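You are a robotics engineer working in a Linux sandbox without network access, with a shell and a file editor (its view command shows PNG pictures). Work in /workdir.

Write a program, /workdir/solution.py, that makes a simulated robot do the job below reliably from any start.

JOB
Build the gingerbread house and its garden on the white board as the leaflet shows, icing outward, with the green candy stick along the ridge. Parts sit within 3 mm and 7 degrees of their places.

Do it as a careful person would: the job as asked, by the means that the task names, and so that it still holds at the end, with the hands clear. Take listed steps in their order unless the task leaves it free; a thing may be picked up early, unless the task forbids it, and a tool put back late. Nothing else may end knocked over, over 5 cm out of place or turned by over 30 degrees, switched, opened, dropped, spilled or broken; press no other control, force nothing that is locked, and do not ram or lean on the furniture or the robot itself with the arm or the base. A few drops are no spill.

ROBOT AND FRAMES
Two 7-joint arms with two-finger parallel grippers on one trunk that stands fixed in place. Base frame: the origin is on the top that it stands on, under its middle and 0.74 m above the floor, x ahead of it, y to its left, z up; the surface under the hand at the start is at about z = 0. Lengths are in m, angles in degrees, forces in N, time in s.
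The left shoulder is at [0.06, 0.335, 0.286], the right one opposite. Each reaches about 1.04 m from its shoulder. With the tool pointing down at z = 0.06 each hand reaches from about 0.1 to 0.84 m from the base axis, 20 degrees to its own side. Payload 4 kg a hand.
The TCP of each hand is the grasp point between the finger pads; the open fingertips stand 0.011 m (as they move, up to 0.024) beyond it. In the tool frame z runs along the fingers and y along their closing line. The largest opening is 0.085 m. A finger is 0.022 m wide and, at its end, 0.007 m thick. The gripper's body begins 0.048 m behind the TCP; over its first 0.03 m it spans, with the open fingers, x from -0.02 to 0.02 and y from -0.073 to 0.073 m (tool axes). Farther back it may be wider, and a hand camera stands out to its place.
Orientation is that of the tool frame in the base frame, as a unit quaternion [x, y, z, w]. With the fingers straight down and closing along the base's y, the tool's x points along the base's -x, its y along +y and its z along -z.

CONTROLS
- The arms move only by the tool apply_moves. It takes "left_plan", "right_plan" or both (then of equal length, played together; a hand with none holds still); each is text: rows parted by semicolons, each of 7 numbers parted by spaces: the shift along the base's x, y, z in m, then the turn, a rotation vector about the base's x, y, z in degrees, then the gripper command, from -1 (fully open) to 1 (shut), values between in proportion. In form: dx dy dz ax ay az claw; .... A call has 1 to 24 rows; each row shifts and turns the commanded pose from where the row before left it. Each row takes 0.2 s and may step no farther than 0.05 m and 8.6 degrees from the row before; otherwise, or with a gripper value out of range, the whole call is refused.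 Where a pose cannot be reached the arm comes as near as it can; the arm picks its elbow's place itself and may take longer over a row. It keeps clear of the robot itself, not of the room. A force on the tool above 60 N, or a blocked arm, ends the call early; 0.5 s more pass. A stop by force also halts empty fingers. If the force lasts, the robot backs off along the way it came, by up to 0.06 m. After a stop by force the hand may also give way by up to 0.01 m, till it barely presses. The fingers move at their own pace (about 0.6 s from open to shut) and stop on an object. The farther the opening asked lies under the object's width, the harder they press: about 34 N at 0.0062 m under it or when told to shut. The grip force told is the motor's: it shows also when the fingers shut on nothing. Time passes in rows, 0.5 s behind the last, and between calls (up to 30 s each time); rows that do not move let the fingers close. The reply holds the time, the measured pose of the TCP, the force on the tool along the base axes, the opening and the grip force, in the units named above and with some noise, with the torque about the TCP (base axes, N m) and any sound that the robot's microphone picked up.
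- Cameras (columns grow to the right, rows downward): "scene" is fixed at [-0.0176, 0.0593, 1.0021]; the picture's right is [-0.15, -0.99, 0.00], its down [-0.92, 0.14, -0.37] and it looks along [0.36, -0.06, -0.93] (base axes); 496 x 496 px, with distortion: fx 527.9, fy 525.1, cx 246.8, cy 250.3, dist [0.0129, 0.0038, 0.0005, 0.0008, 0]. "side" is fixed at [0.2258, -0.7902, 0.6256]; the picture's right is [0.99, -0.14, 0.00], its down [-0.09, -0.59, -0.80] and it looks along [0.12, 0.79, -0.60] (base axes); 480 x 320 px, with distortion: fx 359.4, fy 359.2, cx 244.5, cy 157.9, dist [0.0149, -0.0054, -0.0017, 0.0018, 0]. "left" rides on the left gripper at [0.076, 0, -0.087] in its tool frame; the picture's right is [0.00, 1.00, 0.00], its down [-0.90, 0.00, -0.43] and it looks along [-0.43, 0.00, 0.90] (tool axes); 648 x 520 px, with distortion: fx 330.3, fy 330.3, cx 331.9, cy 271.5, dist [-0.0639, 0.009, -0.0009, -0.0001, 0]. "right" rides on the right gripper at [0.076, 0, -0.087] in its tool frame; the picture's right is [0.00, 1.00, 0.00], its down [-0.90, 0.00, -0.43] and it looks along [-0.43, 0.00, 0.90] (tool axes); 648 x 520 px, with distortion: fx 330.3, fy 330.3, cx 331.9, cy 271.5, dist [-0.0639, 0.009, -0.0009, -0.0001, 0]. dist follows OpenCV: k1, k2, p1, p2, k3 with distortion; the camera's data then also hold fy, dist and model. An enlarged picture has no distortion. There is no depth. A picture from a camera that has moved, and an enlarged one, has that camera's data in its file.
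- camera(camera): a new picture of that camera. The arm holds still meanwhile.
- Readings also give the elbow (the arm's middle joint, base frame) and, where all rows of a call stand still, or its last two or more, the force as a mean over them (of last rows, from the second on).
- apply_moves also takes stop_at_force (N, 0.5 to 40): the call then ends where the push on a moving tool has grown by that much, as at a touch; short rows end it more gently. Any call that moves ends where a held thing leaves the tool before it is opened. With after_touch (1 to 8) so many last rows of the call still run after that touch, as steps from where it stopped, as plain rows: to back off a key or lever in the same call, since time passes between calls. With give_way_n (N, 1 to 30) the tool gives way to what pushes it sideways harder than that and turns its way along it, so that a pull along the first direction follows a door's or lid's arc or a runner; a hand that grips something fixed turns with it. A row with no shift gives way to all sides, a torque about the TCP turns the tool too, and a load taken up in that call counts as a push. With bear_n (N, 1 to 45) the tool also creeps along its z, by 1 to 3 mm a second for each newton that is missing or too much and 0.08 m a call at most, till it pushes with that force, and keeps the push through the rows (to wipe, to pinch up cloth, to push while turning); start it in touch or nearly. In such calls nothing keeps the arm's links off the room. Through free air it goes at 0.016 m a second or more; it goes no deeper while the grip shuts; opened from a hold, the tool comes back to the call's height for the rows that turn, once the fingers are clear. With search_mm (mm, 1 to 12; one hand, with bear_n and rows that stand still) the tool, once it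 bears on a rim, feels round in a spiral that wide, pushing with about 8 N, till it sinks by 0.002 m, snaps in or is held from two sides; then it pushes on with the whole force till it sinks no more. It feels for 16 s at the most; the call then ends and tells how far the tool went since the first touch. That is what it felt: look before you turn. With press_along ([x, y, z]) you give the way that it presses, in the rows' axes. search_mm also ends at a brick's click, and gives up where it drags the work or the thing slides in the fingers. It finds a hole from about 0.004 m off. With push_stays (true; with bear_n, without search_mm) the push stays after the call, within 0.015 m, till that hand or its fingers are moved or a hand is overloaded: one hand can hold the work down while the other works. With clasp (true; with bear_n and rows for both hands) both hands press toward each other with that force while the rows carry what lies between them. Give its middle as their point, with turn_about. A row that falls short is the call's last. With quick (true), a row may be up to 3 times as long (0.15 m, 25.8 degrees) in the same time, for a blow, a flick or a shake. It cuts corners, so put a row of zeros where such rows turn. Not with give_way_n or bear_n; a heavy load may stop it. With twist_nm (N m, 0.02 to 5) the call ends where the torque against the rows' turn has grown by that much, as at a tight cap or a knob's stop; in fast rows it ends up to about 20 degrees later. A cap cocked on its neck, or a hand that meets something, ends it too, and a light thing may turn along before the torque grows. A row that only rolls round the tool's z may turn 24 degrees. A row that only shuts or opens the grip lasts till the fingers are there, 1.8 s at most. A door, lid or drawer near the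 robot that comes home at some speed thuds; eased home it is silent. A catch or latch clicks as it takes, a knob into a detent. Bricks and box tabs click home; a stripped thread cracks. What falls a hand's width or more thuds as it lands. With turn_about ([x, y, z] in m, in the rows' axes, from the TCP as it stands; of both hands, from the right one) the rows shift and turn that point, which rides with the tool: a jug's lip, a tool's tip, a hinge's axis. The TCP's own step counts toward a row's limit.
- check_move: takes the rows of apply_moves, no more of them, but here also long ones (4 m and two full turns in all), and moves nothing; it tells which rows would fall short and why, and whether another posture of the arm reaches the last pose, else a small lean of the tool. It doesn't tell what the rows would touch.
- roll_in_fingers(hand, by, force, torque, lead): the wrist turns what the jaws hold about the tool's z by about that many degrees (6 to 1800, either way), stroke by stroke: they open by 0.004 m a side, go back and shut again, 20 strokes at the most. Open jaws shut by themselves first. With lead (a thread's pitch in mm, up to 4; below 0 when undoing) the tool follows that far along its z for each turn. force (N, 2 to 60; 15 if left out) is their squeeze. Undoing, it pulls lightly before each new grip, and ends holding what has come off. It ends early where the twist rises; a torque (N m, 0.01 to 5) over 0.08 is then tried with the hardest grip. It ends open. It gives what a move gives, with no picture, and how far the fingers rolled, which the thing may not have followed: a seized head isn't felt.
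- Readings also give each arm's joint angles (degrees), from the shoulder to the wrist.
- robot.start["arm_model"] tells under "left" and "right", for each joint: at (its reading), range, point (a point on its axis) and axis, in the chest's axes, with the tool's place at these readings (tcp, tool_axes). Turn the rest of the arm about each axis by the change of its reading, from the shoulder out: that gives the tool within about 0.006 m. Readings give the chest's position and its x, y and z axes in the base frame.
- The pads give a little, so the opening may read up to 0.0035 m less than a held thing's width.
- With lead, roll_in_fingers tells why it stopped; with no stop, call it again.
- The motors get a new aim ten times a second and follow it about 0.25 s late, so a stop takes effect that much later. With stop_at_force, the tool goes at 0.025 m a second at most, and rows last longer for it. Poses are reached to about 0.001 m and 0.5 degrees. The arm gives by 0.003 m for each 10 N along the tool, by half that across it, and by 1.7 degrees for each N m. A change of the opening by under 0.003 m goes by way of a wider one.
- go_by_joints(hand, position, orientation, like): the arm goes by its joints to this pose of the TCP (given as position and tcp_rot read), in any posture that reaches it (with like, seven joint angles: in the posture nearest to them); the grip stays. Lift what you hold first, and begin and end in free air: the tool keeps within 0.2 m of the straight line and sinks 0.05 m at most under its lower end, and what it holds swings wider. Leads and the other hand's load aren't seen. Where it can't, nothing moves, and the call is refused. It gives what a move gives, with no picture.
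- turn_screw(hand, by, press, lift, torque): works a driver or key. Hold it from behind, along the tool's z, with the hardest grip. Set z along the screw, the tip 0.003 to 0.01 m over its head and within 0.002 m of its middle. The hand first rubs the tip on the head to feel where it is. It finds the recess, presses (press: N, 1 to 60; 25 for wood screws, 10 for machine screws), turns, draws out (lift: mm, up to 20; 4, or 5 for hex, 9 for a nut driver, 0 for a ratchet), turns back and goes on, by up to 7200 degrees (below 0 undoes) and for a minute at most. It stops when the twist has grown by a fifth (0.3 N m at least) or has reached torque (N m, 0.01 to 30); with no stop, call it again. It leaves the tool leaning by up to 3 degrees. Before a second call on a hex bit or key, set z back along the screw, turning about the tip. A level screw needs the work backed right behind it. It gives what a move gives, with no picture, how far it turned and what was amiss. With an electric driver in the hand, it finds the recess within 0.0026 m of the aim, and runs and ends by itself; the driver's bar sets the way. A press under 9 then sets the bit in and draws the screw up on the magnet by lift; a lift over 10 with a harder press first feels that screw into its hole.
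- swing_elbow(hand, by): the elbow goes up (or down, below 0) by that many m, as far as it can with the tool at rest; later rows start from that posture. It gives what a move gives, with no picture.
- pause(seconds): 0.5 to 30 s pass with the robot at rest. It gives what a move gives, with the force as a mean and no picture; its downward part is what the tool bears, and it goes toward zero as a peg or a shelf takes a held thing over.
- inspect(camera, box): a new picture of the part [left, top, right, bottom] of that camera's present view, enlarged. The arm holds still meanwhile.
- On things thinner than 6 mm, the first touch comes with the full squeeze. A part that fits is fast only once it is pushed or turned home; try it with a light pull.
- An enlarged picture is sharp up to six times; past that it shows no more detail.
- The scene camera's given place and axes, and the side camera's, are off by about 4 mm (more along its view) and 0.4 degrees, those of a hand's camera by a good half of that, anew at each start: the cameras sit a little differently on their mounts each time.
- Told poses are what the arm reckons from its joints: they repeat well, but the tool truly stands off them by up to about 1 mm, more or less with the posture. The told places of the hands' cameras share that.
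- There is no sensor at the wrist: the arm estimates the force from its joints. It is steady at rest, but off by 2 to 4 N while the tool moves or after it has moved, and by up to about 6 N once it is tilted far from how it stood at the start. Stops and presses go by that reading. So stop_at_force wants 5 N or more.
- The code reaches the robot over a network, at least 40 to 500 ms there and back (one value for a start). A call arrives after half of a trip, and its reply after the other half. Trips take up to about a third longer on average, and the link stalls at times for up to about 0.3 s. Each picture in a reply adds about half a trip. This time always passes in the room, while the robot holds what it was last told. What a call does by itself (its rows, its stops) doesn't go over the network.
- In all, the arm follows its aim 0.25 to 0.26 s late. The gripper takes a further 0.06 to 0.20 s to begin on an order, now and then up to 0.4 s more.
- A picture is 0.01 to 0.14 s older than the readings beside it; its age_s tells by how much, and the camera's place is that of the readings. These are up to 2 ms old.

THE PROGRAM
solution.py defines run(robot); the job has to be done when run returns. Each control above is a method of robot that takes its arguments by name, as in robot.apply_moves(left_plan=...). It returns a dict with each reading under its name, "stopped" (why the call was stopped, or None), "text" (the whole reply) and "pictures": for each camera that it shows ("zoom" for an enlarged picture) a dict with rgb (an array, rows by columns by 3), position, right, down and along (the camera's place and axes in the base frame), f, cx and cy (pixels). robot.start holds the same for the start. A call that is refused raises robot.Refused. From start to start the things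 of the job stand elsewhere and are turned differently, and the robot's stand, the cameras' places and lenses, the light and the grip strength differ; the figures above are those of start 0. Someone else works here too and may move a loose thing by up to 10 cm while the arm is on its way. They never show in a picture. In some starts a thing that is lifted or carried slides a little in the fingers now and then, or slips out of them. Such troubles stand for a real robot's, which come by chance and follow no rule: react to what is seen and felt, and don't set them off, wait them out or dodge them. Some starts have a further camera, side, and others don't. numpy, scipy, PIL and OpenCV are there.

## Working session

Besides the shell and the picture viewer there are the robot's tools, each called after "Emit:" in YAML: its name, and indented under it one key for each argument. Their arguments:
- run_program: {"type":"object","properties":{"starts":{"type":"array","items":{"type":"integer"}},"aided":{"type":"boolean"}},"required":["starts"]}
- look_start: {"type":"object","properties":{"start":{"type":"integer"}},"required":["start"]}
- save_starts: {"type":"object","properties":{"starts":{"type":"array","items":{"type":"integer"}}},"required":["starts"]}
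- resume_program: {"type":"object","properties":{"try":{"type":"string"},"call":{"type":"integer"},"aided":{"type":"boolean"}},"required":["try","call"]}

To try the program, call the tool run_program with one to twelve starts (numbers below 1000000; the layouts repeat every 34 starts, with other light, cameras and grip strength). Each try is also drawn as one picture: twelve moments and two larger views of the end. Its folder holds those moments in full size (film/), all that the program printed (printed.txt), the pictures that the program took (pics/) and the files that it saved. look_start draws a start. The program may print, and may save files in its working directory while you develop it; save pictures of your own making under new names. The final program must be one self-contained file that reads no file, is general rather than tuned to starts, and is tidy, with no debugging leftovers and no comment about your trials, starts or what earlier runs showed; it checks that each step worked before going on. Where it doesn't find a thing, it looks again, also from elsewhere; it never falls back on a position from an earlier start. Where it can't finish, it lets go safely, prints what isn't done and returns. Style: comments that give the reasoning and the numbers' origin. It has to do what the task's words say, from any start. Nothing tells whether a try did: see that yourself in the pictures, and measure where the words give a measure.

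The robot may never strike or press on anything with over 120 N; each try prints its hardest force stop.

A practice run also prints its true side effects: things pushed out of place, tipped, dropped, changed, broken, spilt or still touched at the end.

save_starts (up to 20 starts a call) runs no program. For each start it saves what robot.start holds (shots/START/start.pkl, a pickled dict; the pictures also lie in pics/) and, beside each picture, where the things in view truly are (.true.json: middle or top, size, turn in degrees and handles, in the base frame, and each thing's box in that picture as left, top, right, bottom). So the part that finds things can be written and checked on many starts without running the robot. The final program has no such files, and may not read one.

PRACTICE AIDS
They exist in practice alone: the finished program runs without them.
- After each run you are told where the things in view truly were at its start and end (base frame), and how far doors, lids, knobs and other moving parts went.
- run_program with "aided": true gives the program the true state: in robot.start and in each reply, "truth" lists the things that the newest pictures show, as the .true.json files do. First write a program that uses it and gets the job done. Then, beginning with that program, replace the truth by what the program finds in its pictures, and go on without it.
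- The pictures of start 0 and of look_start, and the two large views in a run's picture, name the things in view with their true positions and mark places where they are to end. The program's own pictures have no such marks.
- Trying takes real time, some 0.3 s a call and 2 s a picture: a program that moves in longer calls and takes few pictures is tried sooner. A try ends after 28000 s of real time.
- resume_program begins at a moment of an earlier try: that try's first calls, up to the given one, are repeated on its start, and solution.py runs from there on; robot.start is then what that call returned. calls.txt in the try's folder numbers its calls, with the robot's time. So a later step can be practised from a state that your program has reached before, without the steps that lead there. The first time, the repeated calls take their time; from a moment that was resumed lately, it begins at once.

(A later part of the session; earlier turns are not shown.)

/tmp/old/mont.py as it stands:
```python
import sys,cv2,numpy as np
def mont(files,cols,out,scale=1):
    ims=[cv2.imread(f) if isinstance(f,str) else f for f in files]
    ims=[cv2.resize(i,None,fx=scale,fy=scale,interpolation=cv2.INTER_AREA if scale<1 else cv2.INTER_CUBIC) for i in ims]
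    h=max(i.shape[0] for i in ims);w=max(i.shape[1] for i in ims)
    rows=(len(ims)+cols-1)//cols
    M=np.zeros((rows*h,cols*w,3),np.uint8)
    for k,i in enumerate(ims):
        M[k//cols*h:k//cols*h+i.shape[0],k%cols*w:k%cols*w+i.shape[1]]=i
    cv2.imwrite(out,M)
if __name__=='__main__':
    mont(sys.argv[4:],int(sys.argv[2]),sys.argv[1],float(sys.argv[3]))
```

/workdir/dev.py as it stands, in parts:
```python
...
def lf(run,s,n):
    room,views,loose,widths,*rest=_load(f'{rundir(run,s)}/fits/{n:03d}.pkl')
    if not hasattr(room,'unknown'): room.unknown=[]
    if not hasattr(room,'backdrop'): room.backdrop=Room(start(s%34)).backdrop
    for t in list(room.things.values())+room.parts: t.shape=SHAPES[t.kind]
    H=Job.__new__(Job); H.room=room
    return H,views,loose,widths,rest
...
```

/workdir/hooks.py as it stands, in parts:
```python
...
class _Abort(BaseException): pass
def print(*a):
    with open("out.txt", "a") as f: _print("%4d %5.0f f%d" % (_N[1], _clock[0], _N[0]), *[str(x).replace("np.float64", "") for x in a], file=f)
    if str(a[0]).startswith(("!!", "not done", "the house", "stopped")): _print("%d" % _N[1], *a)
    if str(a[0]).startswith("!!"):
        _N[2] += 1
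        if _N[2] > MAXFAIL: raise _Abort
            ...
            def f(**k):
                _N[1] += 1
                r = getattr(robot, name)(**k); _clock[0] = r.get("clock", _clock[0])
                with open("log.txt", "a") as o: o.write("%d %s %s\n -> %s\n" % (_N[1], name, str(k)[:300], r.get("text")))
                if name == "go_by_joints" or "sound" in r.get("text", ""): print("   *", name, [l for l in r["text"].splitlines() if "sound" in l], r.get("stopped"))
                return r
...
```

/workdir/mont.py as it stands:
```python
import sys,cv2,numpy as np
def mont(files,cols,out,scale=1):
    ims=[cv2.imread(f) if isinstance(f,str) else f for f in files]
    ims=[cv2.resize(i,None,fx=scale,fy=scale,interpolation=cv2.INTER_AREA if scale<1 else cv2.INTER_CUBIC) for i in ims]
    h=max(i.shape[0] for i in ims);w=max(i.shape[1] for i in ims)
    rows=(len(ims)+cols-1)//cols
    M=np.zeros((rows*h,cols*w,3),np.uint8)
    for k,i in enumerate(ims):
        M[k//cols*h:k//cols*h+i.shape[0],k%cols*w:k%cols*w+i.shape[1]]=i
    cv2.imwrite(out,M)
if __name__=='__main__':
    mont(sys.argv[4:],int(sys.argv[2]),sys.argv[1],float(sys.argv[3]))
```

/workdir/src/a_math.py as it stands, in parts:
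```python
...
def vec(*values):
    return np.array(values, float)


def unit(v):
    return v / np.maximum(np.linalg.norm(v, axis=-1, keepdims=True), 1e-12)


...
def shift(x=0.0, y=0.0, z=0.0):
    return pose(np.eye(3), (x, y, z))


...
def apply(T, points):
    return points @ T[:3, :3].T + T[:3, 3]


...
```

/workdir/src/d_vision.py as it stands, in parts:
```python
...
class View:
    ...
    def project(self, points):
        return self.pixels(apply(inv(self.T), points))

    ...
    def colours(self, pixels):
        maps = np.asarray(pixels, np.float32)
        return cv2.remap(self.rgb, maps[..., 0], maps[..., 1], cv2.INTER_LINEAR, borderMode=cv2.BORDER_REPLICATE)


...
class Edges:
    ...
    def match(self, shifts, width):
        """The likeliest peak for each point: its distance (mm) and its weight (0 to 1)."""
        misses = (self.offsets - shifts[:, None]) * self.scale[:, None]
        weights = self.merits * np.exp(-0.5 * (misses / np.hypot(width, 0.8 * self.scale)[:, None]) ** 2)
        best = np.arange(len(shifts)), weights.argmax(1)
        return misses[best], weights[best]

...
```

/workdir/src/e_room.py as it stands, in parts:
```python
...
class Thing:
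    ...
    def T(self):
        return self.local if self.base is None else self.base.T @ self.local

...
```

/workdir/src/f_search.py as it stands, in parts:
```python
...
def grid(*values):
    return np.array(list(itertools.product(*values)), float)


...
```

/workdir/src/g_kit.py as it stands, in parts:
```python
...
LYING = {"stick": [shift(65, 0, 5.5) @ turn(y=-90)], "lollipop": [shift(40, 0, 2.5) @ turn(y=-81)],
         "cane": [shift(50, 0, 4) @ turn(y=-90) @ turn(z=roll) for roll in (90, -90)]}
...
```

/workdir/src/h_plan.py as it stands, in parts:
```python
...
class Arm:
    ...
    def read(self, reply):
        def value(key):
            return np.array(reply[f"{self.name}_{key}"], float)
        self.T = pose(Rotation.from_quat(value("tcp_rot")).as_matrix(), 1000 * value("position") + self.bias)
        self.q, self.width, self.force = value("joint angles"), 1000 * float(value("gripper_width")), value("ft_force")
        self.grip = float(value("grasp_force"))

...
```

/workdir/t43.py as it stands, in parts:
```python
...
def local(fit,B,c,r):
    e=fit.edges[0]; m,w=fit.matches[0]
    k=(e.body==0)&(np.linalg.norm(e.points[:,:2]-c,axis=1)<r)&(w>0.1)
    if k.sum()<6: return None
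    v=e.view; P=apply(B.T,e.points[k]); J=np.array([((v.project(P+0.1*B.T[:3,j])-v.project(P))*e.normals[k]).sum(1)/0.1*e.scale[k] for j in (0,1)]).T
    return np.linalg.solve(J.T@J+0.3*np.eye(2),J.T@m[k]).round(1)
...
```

```bash
cd /workdir && cat src/d_vision.py; sed -n 1,140p src/b_shapes.py
```

```text
# ---------------------------------------------------------------- pictures, and fitting shapes to them

class View:
    """A picture without distortion, and the pose of the camera that took it."""

    def __init__(self, picture, source):
        """source is a fixed camera's name, or an arm; then tool and width tell how its gripper stood."""
        self.source, self.arm = source, None if isinstance(source, str) else source
        self.tool = self.width = None
        self.f, self.centre = picture["f"], vec(picture["cx"], picture["cy"])
        rgb = np.ascontiguousarray(picture["rgb"])
        if picture.get("dist") is not None:
            ideal = np.array([(self.f, 0, picture["cx"]), (0, self.f, picture["cy"]), (0, 0, 1)])
            real = ideal.copy()
            real[1, 1] = picture.get("fy", self.f)
            rgb = cv2.undistort(rgb, real, np.array(picture["dist"], float), None, ideal)
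        self.rgb = rgb.astype(np.float32)
        self.size = vec(*rgb.shape[1::-1])
        axes = np.array([picture["right"], picture["down"], picture["along"]]).T
        self.T = pose(Rotation.from_matrix(axes).as_matrix(), 1000 * np.array(picture["position"]))

    def pixels(self, seen):
        """Pixels of points that are given in the camera's frame."""
        return self.centre + self.f * seen[..., :2] / np.maximum(seen[..., 2:], 1e-3)

    def project(self, points):
        return self.pixels(apply(inv(self.T), points))

    def inside(self, pixels, margin=0):
        return ((pixels >= margin) & (pixels <= self.size - 1 - margin)).all(-1)

    def rays(self, pixels):
        pixels = np.asarray(pixels, float)
        return np.concatenate([(pixels - self.centre) / self.f, np.ones_like(pixels[..., :1])], -1) @ self.T[:3, :3].T

    def on_level(self, pixels, z):
        rays = self.rays(pixels)
        return self.T[:3, 3] + rays * (z - self.T[2, 3]) / np.minimum(rays[..., 2:], -1e-3)

    def on_table(self, pixels):
        return (np.abs(self.on_level(pixels, 0) - (300, 0, 0)) < (430, 700, 1)).all(-1)

    def colours(self, pixels):
        maps = np.asarray(pixels, np.float32)
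        return cv2.remap(self.rgb, maps[..., 0], maps[..., 1], cv2.INTER_LINEAR, borderMode=cv2.BORDER_REPLICATE)


def clipped(loop, near=15.0):
    """The part of a loop that lies before the camera."""
    if loop[:, 2].min() >= near:
        return loop
    kept = []
    for a, b in zip(loop, np.roll(loop, -1, 0)):
        if a[2] >= near:
            kept.append(a)
        if (a[2] >= near) != (b[2] >= near):
            kept.append(a + (b - a) * (near - a[2]) / (b[2] - a[2]))
    return np.array(kept).reshape(-1, 3)


def render(view, bodies):
    """For each pixel: one over the depth, the number of the body (-1: the table) and its material.

    bodies are pairs of a shape and its pose in the camera's frame.
    """
    width, height = view.size.astype(int)
    nearness = np.zeros((height, width), np.float32)
    which, material = np.full((height, width), -1, np.int16), np.zeros((height, width), np.int8)
    us = ((np.arange(width) - view.centre[0]) / view.f).astype(np.float32)
    vs = ((np.arange(height) - view.centre[1]) / view.f).astype(np.float32)
    for number, (shape, T) in enumerate(bodies):
        normals = shape.normals @ T[:3, :3].T
        offsets = shape.offsets + normals @ T[:3, 3]
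        for i in np.flatnonzero(offsets < -1e-3):
            loops = [np.clip(view.pixels(c), -2e4, 2e4) for c in (clipped(apply(T, p)) for p in shape.faces[i][0])
                     if len(c)]
            if not loops:
                continue
            x0, y0 = np.maximum(np.floor(loops[0].min(0)), 0).astype(int)
            x1, y1 = np.minimum(np.ceil(loops[0].max(0)) + 1, view.size).astype(int)
            if x1 <= x0 or y1 <= y0:
                continue
            mask = np.zeros((y1 - y0, x1 - x0), np.uint8)
            cv2.fillPoly(mask, [np.round((p - (x0, y0)) * 16).astype(np.int32) for p in loops], 1, shift=4)
            a, b, c = normals[i] / offsets[i]
            depths = np.maximum(apply(T, shape.faces[i][0][0])[:, 2], 15)
            near = np.clip(a * us[x0:x1] + b * vs[y0:y1, None] + c, 1 / depths.max(), 1 / depths.min())
            area = np.s_[y0:y1, x0:x1]
            front = (mask > 0) & (near > nearness[area])
            nearness[area][front], which[area][front], material[area][front] = near[front], number, shape.materials[i]
    return nearness, which, material


# Differences of log colour don't depend on exposure or colour cast. Brightness counts least, since
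# shadows change it as much as materials do.
FEATURES = vec((1, -1, 0), (0, 0.6, -0.6), (0.12, 0.17, 0.06))
SIGNATURES = np.log(np.array([(3 * colours)[:3] for colours in COLOURS.values()]) + 8.0) @ FEATURES.T


class Edges:
    """Points on the visible edges of some bodies, and the colour steps found near each in a picture."""

    def __init__(self, view, bodies, tracked, reach):
        self.view = view
        nearness, which, material = render(view, bodies)
        parts = [(np.full(len(p[0]), k), *p) for k in tracked for p in [self.outline(view, *bodies[k])]]
        body, points, ways, marks = (np.concatenate(column) for column in zip(*parts))
        poses = np.array([T for _, T in bodies])[body]
        seen = np.einsum("nij,nj->ni", poses[:, :3, :3], points) + poses[:, :3, 3]
        pixels = view.pixels(seen)
        along = unit(view.pixels(seen + 0.1 * np.einsum("nij,nj->ni", poses[:, :3, :3], ways)) - pixels)
        normals = np.c_[-along[:, 1], along[:, 0]]
        keep = view.inside(pixels, 5) & (seen[:, 2] > 20)
        body, points, marks, seen, pixels, normals = (a[keep] for a in (body, points, marks, seen, pixels, normals))

        # What the drawing shows on the two sides tells whether an edge is visible, and how it should look.
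        sides = [tuple(np.round(pixels + s * normals).astype(int).T[::-1]) for s in (-2.5, 2.5)]
        slack = 3 + 8 * seen[:, 2] / view.f
        hidden = [(nearness[s] > 1 / np.maximum(seen[:, 2] - np.where(which[s] == body, 3 * slack, slack), 1))
                  for s in sides]
        own = [which[s] == body for s in sides]
        beyond = ~view.on_table(pixels)  # past the table's edges, any colour may show
        before, after = (np.where(beyond & (which[s] < 0), MATERIALS.index("room"), material[s]) for s in sides)
        keep = ~hidden[0] & ~hidden[1] & np.where(marks, own[0] & own[1], own[0] | own[1])
        self.body, self.points, self.normals = body[keep], points[keep], normals[keep]
        self.pixels, self.scale = pixels[keep], seen[keep, 2] / view.f
        # An opening is darker than what surrounds it, in the same hue.
        contrast = (SIGNATURES[after][:, None] - SIGNATURES[before][:, :, None]).reshape(-1, 9, 3)
        self.contrast = np.where(marks[:, None, None], (0, 0, 0.25), contrast)[keep]
        self.distinct = (np.linalg.norm(self.contrast, axis=2).max(1) > 0.05) & (marks | (before != after))[keep]
        self.search(reach)

    @staticmethod
    def outline(view, shape, T):
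        """Points every 5 pixels on creases, silhouettes and marks, with the edges' directions."""
        eye = inv(T)[:3, 3]
        facing = (shape.normals @ eye > shape.offsets)[shape.edge_faces]
        edges = shape.edges[(facing[:, 0] != facing[:, 1]) | (facing[:, 0] & shape.sharp)]
        count = len(edges)
        edges = np.concatenate([edges] + [np.stack([m, np.roll(m, -1, 0)], 1) for m in shape.marks])
        ends = np.clip(view.pixels(apply(T, edges)), -2000, 2600)
        lengths = np.linalg.norm(ends[:, 1] - ends[:, 0], axis=1)
        counts = np.where(lengths > 1.5, np.ceil(lengths / 5), 0).astype(int)
        edge = np.repeat(np.arange(len(edges)), counts)
        part = (np.arange(len(edge)) - np.repeat(np.cumsum(counts) - counts, counts) + 0.5) / counts[edge]
        ways = edges[edge, 1] - edges[edge, 0]
        return edges[edge, 0] + part[:, None] * ways, unit(ways), edge >= count

    def search(self, reach):
        """The peaks of the expected colour step along each normal: their offsets (pixels) and merits."""
        self.offsets = self.merits = np.zeros((len(self.pixels), 1))
        if not len(self.pixels):
            return
        span = int(np.clip(reach / np.median(self.scale), 3, 70)) + 4
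        steps = np.arange(-span, span + 1.0)
        line = self.pixels[:, None] + steps[:, None] * self.normals[:, None]
        along = np.c_[self.normals[:, 1], -self.normals[:, 0]][:, None]
        profile = sum(self.view.colours(line + s * along) for s in (-1.2, 0, 1.2)) / 3
        slope = gaussian_filter1d(profile, 1.0, 1, order=1) / (gaussian_filter1d(profile, 3.0, 1) + 8) @ FEATURES.T
        answer = np.where(self.distinct[:, None], (slope @ unit(self.contrast).transpose(0, 2, 1)).max(2),
                          np.abs(slope[..., 2]))
        a, b, c = answer[:, :-2], answer[:, 1:-1], answer[:, 2:]
        peak = (b > a) & (b >= c) & (b > 0.006)
        self.offsets = steps[1:-1] + np.where(peak, 0.5 * (c - a) / np.maximum(2 * b - a - c, 1e-9), 0)
        self.merits = np.where(peak, b ** 2 / (b ** 2 + 0.02 ** 2) * np.sqrt(np.abs(b) / b.max(1, keepdims=True)
                                                                             .clip(1e-6)), 0)

    def shifts(self, bodies):
        """How far (pixels) each point lies along its normal when the bodies have these poses."""
        poses = np.array([T for _, T in bodies])[self.body]
        seen = np.einsum("nij,nj->ni", poses[:, :3, :3], self.points) + poses[:, :3, 3]
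        return ((self.view.pixels(seen) - self.pixels) * self.normals).sum(1)

    def match(self, shifts, width):
        """The likeliest peak for each point: its distance (mm) and its weight (0 to 1)."""
        misses = (self.offsets - shifts[:, None]) * self.scale[:, None]
        weights = self.merits * np.exp(-0.5 * (misses / np.hypot(width, 0.8 * self.scale)[:, None]) ** 2)
        best = np.arange(len(shifts)), weights.argmax(1)
        return misses[best], weights[best]

    def votes(self, shifts, width):
        """Much the same weights, summed up for many sets of shifts (mm) at once."""
        places = np.arange(-60, 61) * width / 2
        misses = self.offsets * self.scale[:, None]
        table = np.zeros((len(misses), len(places)))
        point, peak = np.nonzero(self.merits)
        np.maximum.at(table, point, self.merits[point, peak, None]
                      * np.exp(-0.5 * ((misses[point, peak, None] - places) / width) ** 2))
        table *= (self.scale * np.where(self.distinct, 1, 0.3))[:, None]
        return table[np.arange(len(table)), np.clip(np.round(2 * shifts / width).astype(int) + 60, 0, 120)].sum(1)


class Fit:
    """Finds the numbers x for which drawn edges lie on the edges in the pictures.

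    scene(x, k) gives the bodies in the frame of view k's camera; the first `tracked` of them are fitted,
    the others only hide things or lie behind them. sigma is how far each number is expected to be from 0.
    Each of the widths (mm) is one round, from coarse to fine. A round wider than 5 mm begins with a random
    search, so that it isn't caught by a wrong edge on the way.
    """

    def __init__(self, views, scene, tracked, sigma, widths):
        sigma = np.array(sigma, float)
        self.x = np.zeros(len(sigma))
        for width in widths:
            self.edges = [Edges(v, scene(self.x, k), range(tracked), 2.5 * width) for k, v in enumerate(views)]

            def shifts(x):
                return [e.shifts(scene(x, k)) for k, e in enumerate(self.edges)]

            def in_mm(values):
                return np.concatenate([v * e.scale for v, e in zip(values, self.edges)])

            here = in_mm(shifts(self.x))
            J = np.array([(in_mm(shifts(self.x + 0.05 * d)) - here) / 0.05 for d in np.eye(len(sigma))]).T
            if width > 5:
                self.x, width = self.x + self.scatter(J, sigma), 2
            # Neighbouring points err together: 10 mm of edge count as one measurement of 0.25 mm.
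            trust = np.concatenate([np.where(e.distinct, 1, 0.5) * 5 * e.scale / 10 / (0.25 ** 2 + (0.3 * e.scale) ** 2)
                                    for e in self.edges])
            for narrow in np.linspace(1, 0.5, 6):
                matches = [e.match(s, width * narrow) for e, s in zip(self.edges, shifts(self.x))]
                misses, weights = (np.concatenate(column) for column in zip(*matches))
                W = J.T * (weights * trust)
                self.information = W @ J + np.diag(sigma ** -2.0)
                self.x = self.x + np.linalg.solve(self.information, W @ misses - self.x / sigma ** 2)
        self.matches = [e.match(s, 0.5) for e, s in zip(self.edges, shifts(self.x))]

    def scatter(self, J, sigma):
        """The step with the most votes; each round of tries is drawn round the best ones of the round before."""
        random, best = np.random.default_rng(0), np.zeros((1, len(sigma)))
        ends = np.cumsum([len(e.scale) for e in self.edges])[:-1]
        for spread, width in ((1.2, 2.0), (0.4, 1.5), (0.15, 1.0), (0.07, 1.0)):
            noise = random.normal(size=(1500, len(sigma))) * random.random((1500, 1)) ** 0.3
            tries = np.vstack([best, best[random.integers(len(best), size=1500)] + spread * sigma * noise])
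            votes = sum(e.votes(s, width) for e, s in zip(self.edges, np.split(tries @ J.T, ends, 1)))
            best = tries[np.argsort(-votes * np.exp(-0.01 * ((tries / sigma) ** 2).sum(1)))[:25]]
        return best[0]

    def support(self, body=None):
        """The share of a body's distinct edges that the pictures confirm, and their length (mm)."""
        found = length = 0.0
        for edges, (_, weights) in zip(self.edges, self.matches):
            lengths = 5 * edges.scale * edges.distinct * (body is None or edges.body == body)
            found, length = found + lengths @ (weights > 0.12), length + lengths.sum()
        return found / max(length, 1e-6), length
# ---------------------------------------------------------------- the kit
# All sizes were measured in close pictures of the parts. A plate's frame has x along it, z up from the
# line that it rests on, and its iced face looking along -y.

COLOURS = {"table": [(88, 112, 86)], "board": [(195, 190, 180)], "wood": [(170, 128, 72)], "ginger": [(130, 76, 38)],
           "white": [(195, 195, 190), (125, 120, 112)], "yellow": [(205, 160, 25)], "paper": [(190, 178, 155)],
           "tree": [(130, 76, 38), (53, 115, 57)], "red": [(145, 28, 28)], "dark": [(40, 40, 40)], "pad": [(100, 98, 98)],
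           "red candy": [(175, 135, 130), (135, 40, 35), (195, 180, 170)], "green candy": [(195, 195, 190), (45, 110, 55)],
           "room": [(60, 50, 45), (190, 190, 190), (70, 80, 120)]}
MATERIALS = list(COLOURS)
PLATE = 3.3  # half of a plate's thickness


class Shape:
    """Flat faces for drawing, with their edges for fitting, and boxes for keeping clear of it."""

    def __init__(self):
        self.faces, self.boxes, self.marks = [], [], []

    def prism(self, loops, half, material, T=np.eye(4)):
        """An outline in x and z (anticlockwise; holes after it, clockwise), this thick along y."""
        near, far = ([apply(T, np.insert(np.array(loop, float), 1, y, 1)) for loop in loops] for y in (-half, half))
        self.faces += [(near, material), ([loop[::-1] for loop in far], material)]
        for a, b in zip(near, far):
            self.faces += [([np.array([a[k], a[k - 1], b[k - 1], b[k]])], material) for k in range(len(a))]
        return self

    def block(self, low, high, material, T=np.eye(4)):
        loop = [(low[0], low[2]), (high[0], low[2]), (high[0], high[2]), (low[0], high[2])]
        return self.prism([loop], (high[1] - low[1]) / 2, material, T @ shift(y=(high[1] + low[1]) / 2))

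    def tube(self, path, radii, material, T=np.eye(4), sides=14):
        """A round body along a path in x and z."""
        path = np.insert(np.array(path, float), 1, 0, 1)
        across = np.cross(vec(0, 1, 0), unit(np.gradient(path, axis=0)))
        angles = np.linspace(0, 2 * np.pi, sides, endpoint=False)[:, None]
        rings = [apply(T, p + r * (np.cos(angles) * u + np.sin(angles) * vec(0, 1, 0)))
                 for p, u, r in zip(path, across, np.broadcast_to(radii, len(path)))]
        return self.loft(rings, material)

    def loft(self, rings, material):
        """A skin over a row of rings, which run anticlockwise as seen from the last one."""
        self.faces += [([rings[0][::-1]], material), ([rings[-1]], material)]
        for a, b in zip(rings, rings[1:]):
            self.faces += [([np.array([a[k - 1], a[k], b[k], b[k - 1]])], material) for k in range(len(a))]
        return self

    def box(self, low, high, T=np.eye(4)):
        self.boxes.append((T @ shift(*np.add(low, high) / 2), np.subtract(high, low) / 2))
        return self

    def slabs(self, *spans):
        """Boxes of a plate's thickness, each given as half width, bottom and top."""
        for half, bottom, top in spans:
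            self.box((-half, -PLATE, bottom), (half, PLATE, top))
        return self

    def scaled(self, factors):
        shape = Shape()
        shape.faces = [([loop * factors for loop in loops], material) for loops, material in self.faces]
        shape.boxes = self.boxes
        return shape.finish()

    def finish(self):
        self.normals = np.array([unit(np.cross(f[0], np.roll(f[0], -1, 0)).sum(0)) for f, _ in self.faces])
        self.offsets = np.array([n @ f[0][0] for n, (f, _) in zip(self.normals, self.faces)])
        self.materials = np.array([MATERIALS.index(m) for _, m in self.faces])
        found = {}
        for i, (loops, _) in enumerate(self.faces):
            for loop in loops:
                for a, b in zip(loop, np.roll(loop, -1, 0)):
                    found.setdefault(frozenset((tuple(a.round(3)), tuple(b.round(3)))), []).append((a, b, i))
        pairs = [e for e in found.values() if len(e) == 2]
        self.edges = np.array([e[0][:2] for e in pairs])
        self.edge_faces = np.array([(e[0][2], e[1][2]) for e in pairs])
        self.sharp = (self.normals[self.edge_faces[:, 0]] * self.normals[self.edge_faces[:, 1]]).sum(1) < 0.6
        self.corners = np.unique(self.edges.reshape(-1, 3), axis=0)
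        self.middle = (self.corners.min(0) + self.corners.max(0)) / 2
        self.radius = np.linalg.norm(self.corners - self.middle, axis=1).max()
        return self


def mirrored(half):
    """The whole outline from its right half, given from the bottom up."""
    left = [(-x, z) for x, z in half[::-1] if x > 0]
    return list(half) + left


def arc(x, z, radius, start, end, count):
    angles = np.radians(np.linspace(start, end, count))
    return list(zip(x + radius * np.cos(angles), z + radius * np.sin(angles)))


def rounded(x, z, radius, middle=0.0):
    """A rectangle of these half sizes with round corners."""
    return mirrored(arc(x - radius, middle - z + radius, radius, -90, 0, 4)
                    + arc(x - radius, middle + z - radius, radius, 0, 90, 4))


def tab(half):
    return [(half - 1.5, -10), (half, -8), (half, 0)]


APEX = 105.5  # the gables' peak over the board; their slopes fall at 45 degrees
SLOPE = shift(z=APEX) @ turn(y=45)  # x down the right-hand slope, z out of it


def gable(doorway):
    lug = apply(SLOPE, vec((61, 0, 0), (61, 0, 7.5), (59.5, 0, 10), (48.5, 0, 10), (47, 0, 7.5), (47, 0, 0)))
    half = [(35, 0), (36.2, 2.5), (36.2, 29.5), (43.8, 29.5), (43.8, 2.5), (45, 0), (56, 0), (56, APEX - 56)]
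    half = doorway + half + [(x, z) for x, _, z in lug] + [(0, APEX)]
    shape = Shape().prism([mirrored(half)], PLATE, "ginger").slabs((56, 0, APEX - 56))
    shape.box((0, -PLATE, -66), (66, PLATE, 0), SLOPE)
    for side in (np.eye(4), turn(z=180)):
        shape.box((60, -PLATE, -30), (79, PLATE, 0), side @ SLOPE).box((47, -PLATE, 0), (61, PLATE, 10), side @ SLOPE)
    return shape.finish()


def kit():
    boughs = [(31, 0), (31, 4), (19, 24.2), (24.7, 24.2), (14, 45), (18.7, 45)]
    wall = tab(25) + [(60, 0), (60, 59), (50, 59), (48.8, 56.5), (48.8, 29.5), (41.2, 29.5), (41.2, 56.5), (40, 59)]
    fence = tab(18) + [(28, 0), (28, 26), (21, 34), (14, 26), (7, 34), (0, 26)]
    tabbed = tab(15) + boughs + [(9.6, 62), (5, 62), (3.8, 59.5), (3.8, 31)]
    pointed = [(3.8, 31), (3.8, 2.5), (5, 0)] + boughs + [(0, 80)]
    lug_holes = [[(x - 4.2, 29), (x - 4.2, 44.4), (x + 4.2, 44.4), (x + 4.2, 29)] for x in (-45, 45)]
    hook = [(11 - x, z) for x, z in arc(0, 65.5, 11, 0, 185, 9)] + [(21.7, 62), (21.5, 59)]
    ball = np.radians(np.linspace(11, 172, 11))
    return {
        "wall": Shape().prism([mirrored(wall)], PLATE, "ginger").slabs((60, 0, 59), (25, -10, 0)).finish(),
        "door gable": gable(arc(0, 28, 13, 84, 0, 6) + [(13, 0)]),
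        "window gable": gable([]),
        "roof": Shape().prism([rounded(68, 45, 3, 45)] + lug_holes, PLATE, "ginger").slabs((68, 0, 90)).finish(),
        "door": Shape().prism([mirrored(tab(11) + [(16, 0)] + arc(0, 30, 16, 0, 82, 6))], PLATE, "ginger")
                       .prism([mirrored([(13.1, 2)] + arc(0, 30, 13.1, 0, 82, 6))], 0.1, "red", shift(y=-PLATE - 0.1))
                       .slabs((16, 0, 38), (11, -10, 46)).finish(),
        "fence": Shape().prism([mirrored(fence)], PLATE, "ginger").slabs((28, 0, 34), (18, -10, 0)).finish(),
        "tabbed tree": Shape().prism([mirrored(tabbed)], PLATE, "tree")
                              .slabs((15, -10, 0), (31, 0, 14), (25, 14, 34), (19, 34, 53), (14, 53, 62)).finish(),
        "pointed tree": Shape().prism([mirrored(pointed)], PLATE, "tree")
                               .slabs((31, 0, 14), (25, 14, 34), (19, 34, 53), (14, 53, 66), (7, 66, 80)).finish(),
```

```bash
cd /workdir && export OMP_NUM_THREADS=1 && cat > t113.py <<'E'
from dev import *
import re,os
def stat(part,view):
    middle=part.shape.middle
    points = apply(part.T, middle + grid(np.linspace(-0.5, 0.5, 25), [0], np.linspace(-0.4, 0.4, 25)) * 2 * middle[2])
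    logs = np.log(view.colours(view.project(points)[None])[0] + 8)
    e=apply(inv(part.T@shift(*middle)),view.T[:3,3])
    return np.round(np.percentile(logs[:,0]-logs[:,1],(30,50,70)),2), np.round(np.percentile(logs[:,1]-logs[:,2],(30,50,70)),2), round(unit(e)[1],2)
for run in (39,41,42):
  for d in sorted(glob.glob(f'runs/{run:03d}_start*')):
    s=int(d.split('start')[1]); seen=0
    for l in open(d+'/out.txt'):
        m=re.match(r' *\d+ +\d+ f(\d+) +(refit door ([\d.]+) (\d+) \[|made out door)',l)
        if not m: continue
        n=int(m.group(1))
        try: H,views,loose,w,rest=lf(run,s,n)
        except Exception as e: continue
        part=loose[0][0]
        if part.kind!='door' or part.base in H.room.arms: continue
        out=[stat(part,v) for v in views]
        out=[o for o in out if abs(o[2])>0.35]
        if out and (seen<2 or 'made' in l): seen+=1; print(run,s,n,'made' if 'made' in l else '',*out)
E
python t113.py 2>&1 | sed 's/array//g; s/np.float64//g; s/, dtype=float32//g' | cut -c1-170
```

```text
39 107 57  (([0.52, 1.38, 1.47]), ([-0.06,  0.05,  0.28]), (-0.84))
39 107 67  (([0.47, 1.27, 1.4 ]), ([-0.06,  0.05,  0.37]), (-0.78))
39 113 62  (([0.53, 1.3 , 1.52]), ([-0.02,  0.17,  0.37]), (-0.68))
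39 113 69  (([0.49, 1.28, 1.41]), ([-0.05,  0.1 ,  0.39]), (-0.69))
39 330 69  (([0.55, 1.3 , 1.5 ]), ([-0.01,  0.17,  0.41]), (-0.68))
39 330 76  (([0.5 , 1.27, 1.43]), ([-0.02,  0.13,  0.43]), (-0.67))
39 341 62  (([0.52, 1.39, 1.44]), ([-0.08, -0.02,  0.23]), (-0.84))
39 341 69  (([0.49, 1.32, 1.36]), ([-0.1 , -0.06,  0.33]), (-0.84))
39 343 48  (([0.47, 1.19, 1.44]), ([-0.04,  0.17,  0.38]), (-0.66))
39 343 56  (([0.47, 1.14, 1.36]), ([-0.03,  0.1 ,  0.37]), (-0.66))
39 346 135 made (([-0.02, -0.01,  0.06]), ([0.23, 0.23, 0.24]), (-0.94)) (([0.4 , 0.46, 0.47]), ([0.47, 0.53, 0.55]), (-0.83))
39 350 47  (([0.44, 1.1 , 1.38]), ([-0.06,  0.16,  0.37]), (-0.67))
39 350 54  (([0.42, 1.07, 1.29]), ([-0.12,  0.07,  0.29]), (-0.68))
39 352 56  (([0.42, 1.2 , 1.35]), ([0.03, 0.17, 0.37]), (-0.66))
39 352 63  (([0.49, 1.1 , 1.36]), ([0.01, 0.2 , 0.41]), (-0.67))
39 355 73  (([0.44, 0.45, 0.46]), ([0.39, 0.42, 0.45]), (0.4))
39 355 115  (([0.45, 0.46, 0.47]), ([0.5 , 0.53, 0.55]), (0.43))
39 356 48  (([0.49, 1.33, 1.4 ]), ([-0.09, -0.01,  0.33]), (-0.83))
39 356 87 made (([0.59, 1.29, 1.35]), ([-0.08, -0.03,  0.15]), (0.99)) (([0.45, 1.1 , 1.43]), ([-0.11,  0.07,  0.28]), (0.78))
39 356 233 made (([0.12, 0.13, 0.14]), ([0.1 , 0.11, 0.12]), (-0.97)) (([0.19, 0.2 , 0.21]), ([0.17, 0.18, 0.19]), (-0.86))
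39 356 283 made (([0.14, 0.15, 0.16]), ([0.11, 0.12, 0.13]), (-0.37)) (([0.18, 0.19, 0.2 ]), ([0.16, 0.18, 0.19]), (-0.85))
39 356 393 made (([0.16, 0.19, 0.37]), ([0.1 , 0.12, 0.35]), (-0.93)) (([0.39, 0.42, 0.43]), ([0.42, 0.47, 0.5 ]), (-0.85))
39 356 443 made (([-0.01, -0.  ,  0.  ]), ([0.03, 0.04, 0.05]), (0.59)) (([-0.02, -0.01,  0.01]), ([0.03, 0.04, 0.05]), (0.75))
39 356 553 made (([0.02, 0.03, 0.03]), ([0.05, 0.05, 0.05]), (-0.99)) (([0.01, 0.02, 0.02]), ([0.05, 0.05, 0.05]), (-0.91))
39 356 663 made (([-0.03, -0.02, -0.01]), ([0.03, 0.04, 0.06]), (-0.84)) (([-0.03, -0.01, -0.01]), ([0.04, 0.05, 0.06]), (-0.84))
39 358 147  (([0.48, 1.37, 1.43]), ([-0.07, -0.02,  0.34]), (-0.84))
39 358 154  (([0.51, 1.3 , 1.34]), ([-0.05, -0.02,  0.38]), (-0.84))
41 408 191  (([0.48, 1.27, 1.45]), ([-0.01,  0.15,  0.38]), (-0.66))
41 408 198  (([0.47, 1.29, 1.39]), ([-0.05,  0.06,  0.41]), (-0.65))
41 409 57  (([0.59, 1.39, 1.45]), ([-0.05,  0.03,  0.32]), (-0.84))
41 409 63  (([0.48, 1.29, 1.34]), ([-0.06, -0.  ,  0.36]), (-0.84))
41 410 48  (([0.48, 1.35, 1.48]), ([0.02, 0.15, 0.43]), (-0.68))
41 410 55  (([0.49, 1.26, 1.4 ]), ([-0.03,  0.1 ,  0.39]), (-0.68))
41 412 47  (([0.43, 0.44, 0.45]), ([0.42, 0.44, 0.47]), (0.6))
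41 412 58  (([0.45, 0.46, 0.47]), ([0.46, 0.49, 0.51]), (0.62))
41 413 57  (([0.6 , 1.42, 1.48]), ([-0.04,  0.03,  0.31]), (-0.84))
41 413 63  (([0.49, 1.36, 1.41]), ([-0.06, -0.01,  0.41]), (-0.84))
41 415 57  (([0.58, 1.42, 1.47]), ([-0.06, -0.01,  0.37]), (-0.84))
41 415 64  (([0.49, 1.35, 1.4 ]), ([-0.08, -0.04,  0.38]), (-0.84))
41 416 48  (([0.41, 0.97, 1.36]), ([-0.01,  0.26,  0.4 ]), (-0.4))
41 416 55  (([0.42, 1.01, 1.32]), ([-0.01,  0.21,  0.33]), (-0.4))
41 417 48  (([0.51, 1.32, 1.51]), ([-0.02,  0.12,  0.4 ]), (-0.66))
41 417 54  (([0.52, 1.24, 1.4 ]), ([-0.02,  0.11,  0.42]), (-0.67))
41 418 48  (([0.46, 1.13, 1.41]), ([-0.06,  0.17,  0.37]), (-0.68))
41 418 55  (([0.48, 1.14, 1.32]), ([-0.11,  0.05,  0.28]), (-0.68))
41 419 56  (([0.54, 1.38, 1.53]), ([0.  , 0.14, 0.39]), (-0.68))
41 419 63  (([0.51, 1.36, 1.44]), ([-0.02,  0.1 ,  0.44]), (-0.68))
41 421 56  (([0.51, 1.36, 1.47]), ([-0.06,  0.05,  0.34]), (-0.68))
41 421 63  (([0.49, 1.26, 1.34]), ([-0.14, -0.07,  0.29]), (-0.67))
41 432 57  (([0.51, 1.42, 1.49]), ([-0.05,  0.03,  0.35]), (-0.68))
41 432 64  (([0.5 , 1.29, 1.41]), ([-0.04,  0.06,  0.4 ]), (-0.68))
42 422 75  (([0.44, 1.26, 1.34]), ([-0.08,  0.01,  0.33]), (-0.68))
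42 422 81  (([0.45, 1.17, 1.34]), ([-0.05,  0.09,  0.37]), (-0.69))
42 425 85  (([0.44, 1.26, 1.38]), ([-0.05,  0.07,  0.2 ]), (-0.67))
42 425 99  (([0.3 , 0.68, 1.17]), ([-0.04,  0.16,  0.21]), (-0.7)) (([-0.14, -0.13,  0.59]), ([0.15, 0.16, 0.16]), (-0.66))
42 425 190 made (([0.22, 0.92, 1.24]), ([-0.06,  0.16,  0.19]), (-0.93)) (([0.92, 1.14, 1.15]), ([-0.04, -0.03,  0.12]), (-0.54))
42 425 298 made (([-0.12,  0.43,  1.22]), ([-0.04,  0.18,  0.19]), (-1.0)) (([-0.03,  0.47,  1.09]), ([-0.02,  0.14,  0.16]), (-0.75))
42 425 382 made (([-0.09,  0.54,  1.23]), ([-0.06,  0.18,  0.19]), (-0.99)) (([-0.11,  0.41,  0.97]), ([0.15, 0.17, 0.22]), (-0.76))
42 427 75  (([0.47, 1.26, 1.44]), ([-0.  ,  0.15,  0.4 ]), (-0.68))
42 427 82  (([0.45, 1.15, 1.36]), ([-0.06,  0.1 ,  0.32]), (-0.68))
42 428 76  (([0.5 , 1.15, 1.33]), ([-0.03,  0.13,  0.36]), (-0.67))
42 429 66  (([0.62, 1.43, 1.52]), ([-0.01,  0.06,  0.32]), (-0.83))
42 429 73  (([0.53, 1.31, 1.37]), ([-0.09, -0.04,  0.35]), (-0.84))
42 434 57  (([0.44, 1.25, 1.34]), ([-0.04,  0.06,  0.33]), (-0.68))
42 434 64  (([0.43, 1.23, 1.36]), ([-0.06,  0.07,  0.38]), (-0.68))
42 435 48  (([0.41, 0.42, 0.42]), ([0.39, 0.41, 0.43]), (0.63))
42 435 63  (([0.43, 0.44, 0.44]), ([0.44, 0.46, 0.48]), (0.63))
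42 436 76  (([0.52, 1.24, 1.47]), ([-0.02,  0.16,  0.39]), (-0.69))
42 436 83  (([0.46, 1.13, 1.38]), ([-0.05,  0.12,  0.39]), (-0.7))
42 438 47  (([0.49, 1.41, 1.46]), ([-0.04, -0.  ,  0.36]), (-0.84))
42 438 54  (([0.52, 1.38, 1.42]), ([-0.04, -0.  ,  0.45]), (-0.84))
42 440 57  (([0.47, 1.29, 1.45]), ([-0.04,  0.11,  0.37]), (-0.69))
42 440 64  (([0.49, 1.21, 1.36]), ([-0.04,  0.09,  0.38]), (-0.69))
42 441 48  (([0.43, 1.14, 1.4 ]), ([-0.08,  0.15,  0.33]), (-0.68))
42 441 54  (([0.42, 1.12, 1.31]), ([-0.14,  0.03,  0.29]), (-0.68))
42 467 48  (([0.45, 0.46, 0.48]), ([0.43, 0.47, 0.49]), (0.62))
42 467 54  (([0.43, 0.44, 0.46]), ([0.43, 0.46, 0.48]), (0.68))
```

```bash
cd /workdir && for s in 422 425 427 436 440; do echo "== $s"; awk '/plan left wall|plan right wall/{p=1} /plan window gable|plan door gable/{p=0} p' runs/042_start$s/out.txt | grep -vE 'refit|verify|fingers' | cut -c1-150 | head -34; done; grep -B6 -A3 'fell short' runs/042_start427/out.txt | cut -c1-170
```

```text
== 422
  32    76 f11 plan left wall 0.9 [('leave', 'right', 'left wall')] 6.6 [ 0.  0. -1.] [ 0.  0. 40.]
  40   100 f14  at [-0.5  0.4  0.3 -0.1  0.1 -0.2]
  41   100 f14  grip 6.6 6.2 6.6 3.2
  45   108 f17  held 1.0 177 2.2 0.4 True
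  50   116 f23  measured [-0.4 -0.3  1.6  0.5 -0.   0. ]
  50   116 f23 plan left wall 0.3 [('leave', 'right', 'left wall')] 6.6 [-0.    0.01 -1.  ] [-1.  0. 41.]
  54   126 f26  held 1.0 174 0.8 0.3 False
  59   132 f26   line [0 0 0] [ 0.3 -0.2 -0. ]
  61   134 f26  in -0.0 [-0.5 -0.5  0.   0.   0.1  0.1]
  61   134 f27  held 1.0 176 0.6 0.4 False
  64   137 f29 plan right wall 1.4 [('leave', 'right', 'right wall')] 6.6 [-0.26  0.   -0.97] [24.  0. 40.]
  70   146 f32  at [-1.2  0.2 -0.7 -0.1 -0.2 -0.1]
  71   147 f32  grip 6.6 6.2 6.6 4.9
  76   157 f35  held 0.99 204 1.2 0.9 False
  79   161 f35   line [0 0 0] [-0.2 -0.3  0. ]
  81   163 f35  in 0.3 [-0.3 -0.2 -0.4 -0.3 -0.2  0.2]
  81   163 f36  held 0.99 206 1.1 0.6 False
== 425
  29    70 f11 plan left wall 1.0 [('leave', 'right', 'left wall')] 6.6 [ 0.  0. -1.] [26.  0. 40.]
  36    90 f14  at [-0.4 -0.3 -0.6  0.1 -0.2  0.2]
  36    90 f14 FORCED FAULT wall
  38    93 f14  forced 6.7 5.0
  40    95 f14  grip 6.6 6.2 6.7 0.1
  42    98 f14  grip 6.6 6.2 6.7 1.3
  44   100 f14  grip 6.6 6.2 6.7 2.7
  48   107 f17  held 1.0 180 1.9 0.3 True
  52   111 f23  measured [ 0.1  1.1  1.3 -1.9 -0.2 -0.5]
  52   111 f23 plan left wall 0.2 [('leave', 'right', 'left wall')] 6.7 [-0.   -0.03 -1.  ] [26. -1. 41.]
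  55   117 f26  held 1.0 176 1.0 0.1 False
  58   121 f26   line [0 0 0] [0.4 0.2 0.3]
  60   123 f26  in 6.9 [-0.8 -0.3 -6.8 -0.3  0.3  0.4]
  60   123 f27  held 1.0 186 3.5 0.9 False
  62   125 f27 !! left wall: it didn't go in
  66   129 f33  measured [-0.6  0.1 -4.  -0.1 -0.5  0.1]
  66   129 f33 plan left wall 0.2 [('leave', 'right', 'left wall')] 6.7 [-0.01 -0.04 -1.  ] [25. -1. 37.]
  69   135 f36  held 1.0 188 0.9 0.1 False
  72   139 f36   line [0.  0.9 0. ] [-0.3  0.2 -0.3]
  74   141 f36  in -0.3 [-1.5 -0.6  0.4 -0.   0.1 -0. ]
  74   141 f37  held 1.0 193 0.8 0.3 False
  77   144 f39 plan right wall 1.3 [('leave', 'right', 'right wall')] 6.6 [-0.26  0.   -0.97] [24.  0. 40.]
  83   155 f42  at [-0.4 -0.2  0.1  0.1 -0.2  0.1]
  84   156 f42  grip 6.6 6.2 6.7 1.7
  86   158 f42  grip 6.6 6.2 6.7 3.2
  91   170 f45  held 1.0 197 1.7 0.9 True
  95   175 f51  measured [ 0.3 -0.6  0.5  0.8  0.7 -0.2]
  95   175 f51 plan right wall 0.2 [('leave', 'right', 'right wall')] 6.7 [-0.25  0.01 -0.97] [24.  0. 40.]
  98   181 f54  held 0.99 199 1.2 1.0 False
 101   185 f54   line [0 0 0] [-0.4  0.2  0.3]
 103   187 f54  in 0.1 [ 0.3  0.1 -0.1  0.1  0.3  0.2]
 103   187 f55  held 1.0 198 1.1 0.6 False
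== 427
  28    64 f11 plan left wall 0.5 [('leave', 'right', 'left wall')] 6.6 [ 0.  0. -1.] [ 0.  0. 40.]
  35    85 f14  at [-0.6 -1.  -0.9  0.2  0.  -0.1]
  36    86 f14  grip 6.6 6.2 6.8 1.7
  38    88 f14  grip 6.6 6.2 6.8 3.0
  42    95 f17  held 1.0 182 1.6 0.3 True
  46   100 f23  measured [-0.4  1.   1.  -2.2 -0.1 -0. ]
  46   100 f23 plan left wall 0.2 [('leave', 'right', 'left wall')] 6.8 [ 0.   -0.04 -1.  ] [-0. -0. 41.]
  49   105 f26  held 0.96 168 0.6 0.2 False
  52   109 f26   line [0 0 0] [-0.3  0.1  0.6]
  54   111 f26  in 5.7 [-0.1 -0.3 -5.7  0.1  0.1  0.1]
  54   111 f27  held 0.89 175 1.0 0.2 False
  56   113 f27 !! left wall: it didn't go in
  60   117 f33  measured [ 0.3  0.2 -6.  -0.1 -0.4  0.1]
  60   117 f33 plan left wall 0.2 [('leave', 'right', 'left wall')] 6.8 [-0.01 -0.04 -1.  ] [ 0. -1. 35.]
  63   123 f36  held 0.93 180 0.6 0.3 False
  66   127 f36   line [0.  0.9 0. ] [-0.1 -0.3 -0.1]
  68   129 f36  in -1.5 [-0.1  1.3  1.5  0.1 -0.1  0.2]
  68   129 f37  held 0.97 155 2.0 0.5 False
  71   132 f39 plan right wall 1.2 [('leave', 'right', 'right wall')] 6.6 [-0.26  0.   -0.97] [24.  0. 40.]
  77   142 f42  at [ 0.  -0.3 -0.3 -0.1  0.1 -0.2]
  78   143 f42  grip 6.6 6.2 6.8 2.9
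  83   152 f44  held 1.0 199 0.8 1.2 False
  88   158 f44   line [0 0 0] [0.1 0.4 0.2]
  90   160 f44  in 0.2 [-0.3 -0.2 -0.1 -0.  -0.1  0. ]
  90   160 f45  held 1.0 198 0.4 0.4 False
== 436
  29    70 f11 plan left wall 0.7 [('leave', 'right', 'left wall')] 6.6 [ 0.  0. -1.] [ 0.  0. 40.]
  36    89 f14  at [ 0.  -0.4 -0.4 -0.2  0.2 -0. ]
  37    91 f14  grip 6.6 6.2 7.2 0.0
  39    93 f14  grip 6.6 6.2 6.7 1.0
  41    95 f14  grip 6.6 6.2 6.7 2.9
  45   102 f17  held 1.0 193 1.6 0.4 True
  49   107 f23  measured [ 0.4  0.2  0.3 -0.7  0.2  0.1]
  49   107 f23 plan left wall 0.2 [('leave', 'right', 'left wall')] 6.7 [ 0.   -0.01 -1.  ] [ 0. -0. 40.]
  52   114 f26  held 1.0 215 1.4 0.6 False
  55   118 f26   line [0 0 0] [ 0.3 -0.1  0.4]
  57   120 f26  in 6.7 [-0.3 -0.9 -6.7  0.  -0.  -0. ]
  57   120 f27  held 0.99 211 2.8 0.5 False
  59   122 f27 !! left wall: it didn't go in
  63   127 f33  measured [-0.6  0.3 -3.7 -0.5  0.3 -0. ]
  63   127 f33 plan left wall 0.2 [('leave', 'right', 'left wall')] 6.7 [ 0.01 -0.02 -1.  ] [-0. -0. 37.]
  66   134 f36  held 1.0 206 1.0 0.8 False
  71   139 f36   line [0.  0.9 0. ] [-0.3 -0.6  0.1]
  73   141 f36  in 0.1 [-0.2  1.  -0.  -0.3 -0.1 -0. ]
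  73   141 f37  held 1.0 209 0.8 0.3 False
  76   144 f39 plan right wall 1.1 [('leave', 'right', 'right wall')] 6.6 [-0.26  0.   -0.97] [24.  0. 40.]
  82   155 f42  at [-0.9 -0.4 -0.9 -0.2  0.1  0. ]
  83   156 f42  grip 6.6 6.2 6.7 4.2
  87   164 f45  held 1.0 195 0.6 0.1 False
  90   168 f45   line [0 0 0] [ 0.1  0.1 -0.1]
  92   170 f45  in -0.7 [-0.4 -0.4  0.5 -0.3  0.3  0. ]
  92   170 f46  held 1.0 195 0.5 0.2 False
== 440
  29    66 f11 plan left wall 1.3 [('leave', 'right', 'left wall')] 6.6 [-0.26  0.   -0.97] [24.  0. 40.]
  37    88 f14  at [-0.3  0.6  0.9 -0.   0.1 -0. ]
  38    89 f14  grip 6.6 6.2 7.2 0.0
  40    91 f14  grip 6.6 6.2 6.7 2.0
  42    93 f14  grip 6.6 6.2 6.7 3.3
  46   100 f17  held 1.0 192 1.6 0.1 True
  50   105 f23  measured [ 0.6  0.4  0.3 -0.9  0.5 -0.4]
  50   105 f23 plan left wall 0.3 [('leave', 'right', 'left wall')] 6.7 [-0.25 -0.02 -0.97] [25. -0. 40.]
  53   112 f26  held 1.0 194 1.3 0.3 False
  56   116 f26   line [0 0 0] [-0.1 -0.1  0.8]
  58   117 f26  in 0.7 [-0.3  0.  -0.8  0.2 -0.   0.1]
  58   117 f27  held 1.0 199 0.7 0.1 False
  61   121 f29 plan right wall 2.0 [('leave', 'left', 'right wall')] 6.6 [ 0.71  0.   -0.71] [-19.   0.  42.]
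  70   141 f32  at [ 0.7  0.7 -0.2  0.   0.  -0. ]
  71   142 f32  grip 6.6 6.2 6.7 3.1
  76   154 f35  held 1.0 129 0.7 0.3 False
  79   158 f35   line [0 0 0] [ 0.1 -0.1  0.6]
  81   159 f35  in -0.4 [ 0.   0.6  0.3  0.1 -0.1  0.3]
  81   159 f36  held 1.0 128 0.9 0.2 False
 145   262 f64   refit small rack 1.0 445 [-0.9  1.7 -3.7  0.1  0.3 -0.1]
 145   262 f65   refit small rack 1.0 432 [ 0.1 -0.2 -0.2  0.   0.1 -0.1]
 145   262 f66   refit door 0.98 248 [-0.  -0.5  0.  -0.1 -0.  -0. ]
 147   267 f66  at [ 0.1 -0.  -0.8 -0.1  0.   0.2]
 148   268 f66  grip 6.6 6.2 6.8 2.0
 150   270 f66  grip 6.6 6.2 6.8 3.0
 154   280 f66 !! door: the left arm fell short
 162   300 f66 over board 0.96 0.94 [3. 1.]
 162   300 f66 over large rack 0.87 0.87 [4. 1.]
 162   300 f66 over small rack 0.94 0.94 [4. 0.]
 162   300 f66 over leaflet 1.0 1.0 [1. 0.]
 162   300 f66 plan door 5.3 [('leave', 'left', 'a slot of the large rack'), ('take', 'left', 'a slot of the large rack'), ('leave', 'left', 'door')] 6.8 [ 0.71  0.   -0.
 166   325 f66 !! door: the left arm fell short
 173   340 f66 over board 0.96 0.95 [3. 1.]
 173   340 f66 over large rack 0.86 0.88 [5. 1.]
 173   340 f66 over small rack 0.95 0.94 [4. 0.]
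```

```bash
cd /workdir && export OMP_NUM_THREADS=1 && cat > t114.py <<'E'
from dev import *
import re
rows=[]
for run in (37,38,40,41,42):
  for d in sorted(glob.glob(f'runs/{run:03d}_start*')):
    s=int(d.split('start')[1]); L=open(d+'/out.txt').read().split('\n'); meas=False
    for i,l in enumerate(L):
        if ' grip ' in l: meas=False
        if ' measured ' in l: meas=True
        m=re.match(r' *\d+ +\d+ f(\d+) +line \[([^\]]*)\]',l)
        if not m: continue
        n=int(m.group(1)); aside=[float(x) for x in m.group(2).split()]
        nxt=L[i+1:i+9]; miss=False
        for x in nxt:
            if "didn't go in" in x: miss=True;break
            if ' verify' in x or 'refit board' in x or 'refit large' in x or 'refit small' in x: break
            if ' line ' in x: miss=True;break
        if not meas and not miss: rows.append(('plain',)); continue
        try: H,views,loose,w,rest=lf(run,s,n)
        except Exception as e: continue
        part=loose[0][0]
        if part.base not in H.room.arms or part.kind in LYING or part.base.held_width>20: continue
        foot=apply(part.local,vec(0,0,-10 if part.shape.corners[:,2].min()<-5 else 0)); sign=part.local[1,1]
        print(run,s,n,part.kind,'meas' if meas else '    ','aside',aside[1],'foot off',round(foot[1]*np.sign(sign),1),'rock',round(np.degrees(np.arccos(min(abs(sign),1))),1),'MISS' if miss else '')
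print(len(rows))
E
python t114.py 2>&1 | sort -k4,5 -s | cut -c1-120
```

```text
860
38 107 49 door gable meas aside 0.0 foot off 1.5 rock 1.0 
38 315 58 door gable meas aside 0.0 foot off 0.4 rock 0.6 
41 408 185 door gable meas aside 0.0 foot off -1.0 rock 0.4 
38 313 60 door meas aside 0.0 foot off -0.3 rock 0.1 
38 330 64 door meas aside 0.0 foot off -0.5 rock 0.2 
42 422 69 door meas aside 0.0 foot off -0.4 rock 0.1 
42 429 60 door meas aside 0.0 foot off -0.3 rock 0.1 
42 441 134 fence meas aside 0.0 foot off 0.6 rock 0.3 
37 122 141 roof meas aside 0.0 foot off 1.4 rock 1.1 
38 122 123 roof meas aside 0.0 foot off 3.4 rock 2.3 
38 319 93 roof meas aside 0.0 foot off -3.3 rock 2.3 
38 325 93 roof meas aside 0.0 foot off 3.7 rock 2.4 
40 399 94 roof meas aside 0.0 foot off 3.4 rock 2.2 
40 405 103 roof meas aside 0.0 foot off -1.1 rock 0.7 
42 428 112 roof meas aside 0.0 foot off 4.6 rock 3.0 
42 429 115 roof meas aside 0.0 foot off -2.8 rock 1.9 
40 380 78 tabbed tree meas aside 0.0 foot off 0.1 rock 0.2 
40 389 198 tabbed tree meas aside 0.0 foot off 0.1 rock 0.0 
41 415 88 tabbed tree meas aside 0.0 foot off 0.5 rock 0.5 
42 422 96 tabbed tree meas aside 0.0 foot off 0.2 rock 0.1 
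37 132 48 wall meas aside 0.0 foot off -1.5 rock 1.4 
40 396 34 wall meas aside 0.0 foot off 1.7 rock 1.5 MISS
40 396 44 wall meas aside 0.9 foot off 1.9 rock 1.6 
42 422 26 wall meas aside 0.0 foot off -0.6 rock 0.5 
42 425 26 wall meas aside 0.0 foot off 2.2 rock 2.0 MISS
42 425 36 wall meas aside 0.9 foot off 2.4 rock 2.1 
42 425 54 wall meas aside 0.0 foot off -1.0 rock 0.8 
42 427 26 wall meas aside 0.0 foot off 2.4 rock 2.2 MISS
42 427 36 wall meas aside 0.9 foot off 2.6 rock 2.3 
42 436 26 wall meas aside 0.0 foot off 0.6 rock 0.7 MISS
42 436 36 wall meas aside 0.9 foot off 1.2 rock 1.2 
42 440 26 wall meas aside 0.0 foot off 1.0 rock 1.0 
40 392 47 window gable meas aside 0.0 foot off 1.5 rock 0.8 
```

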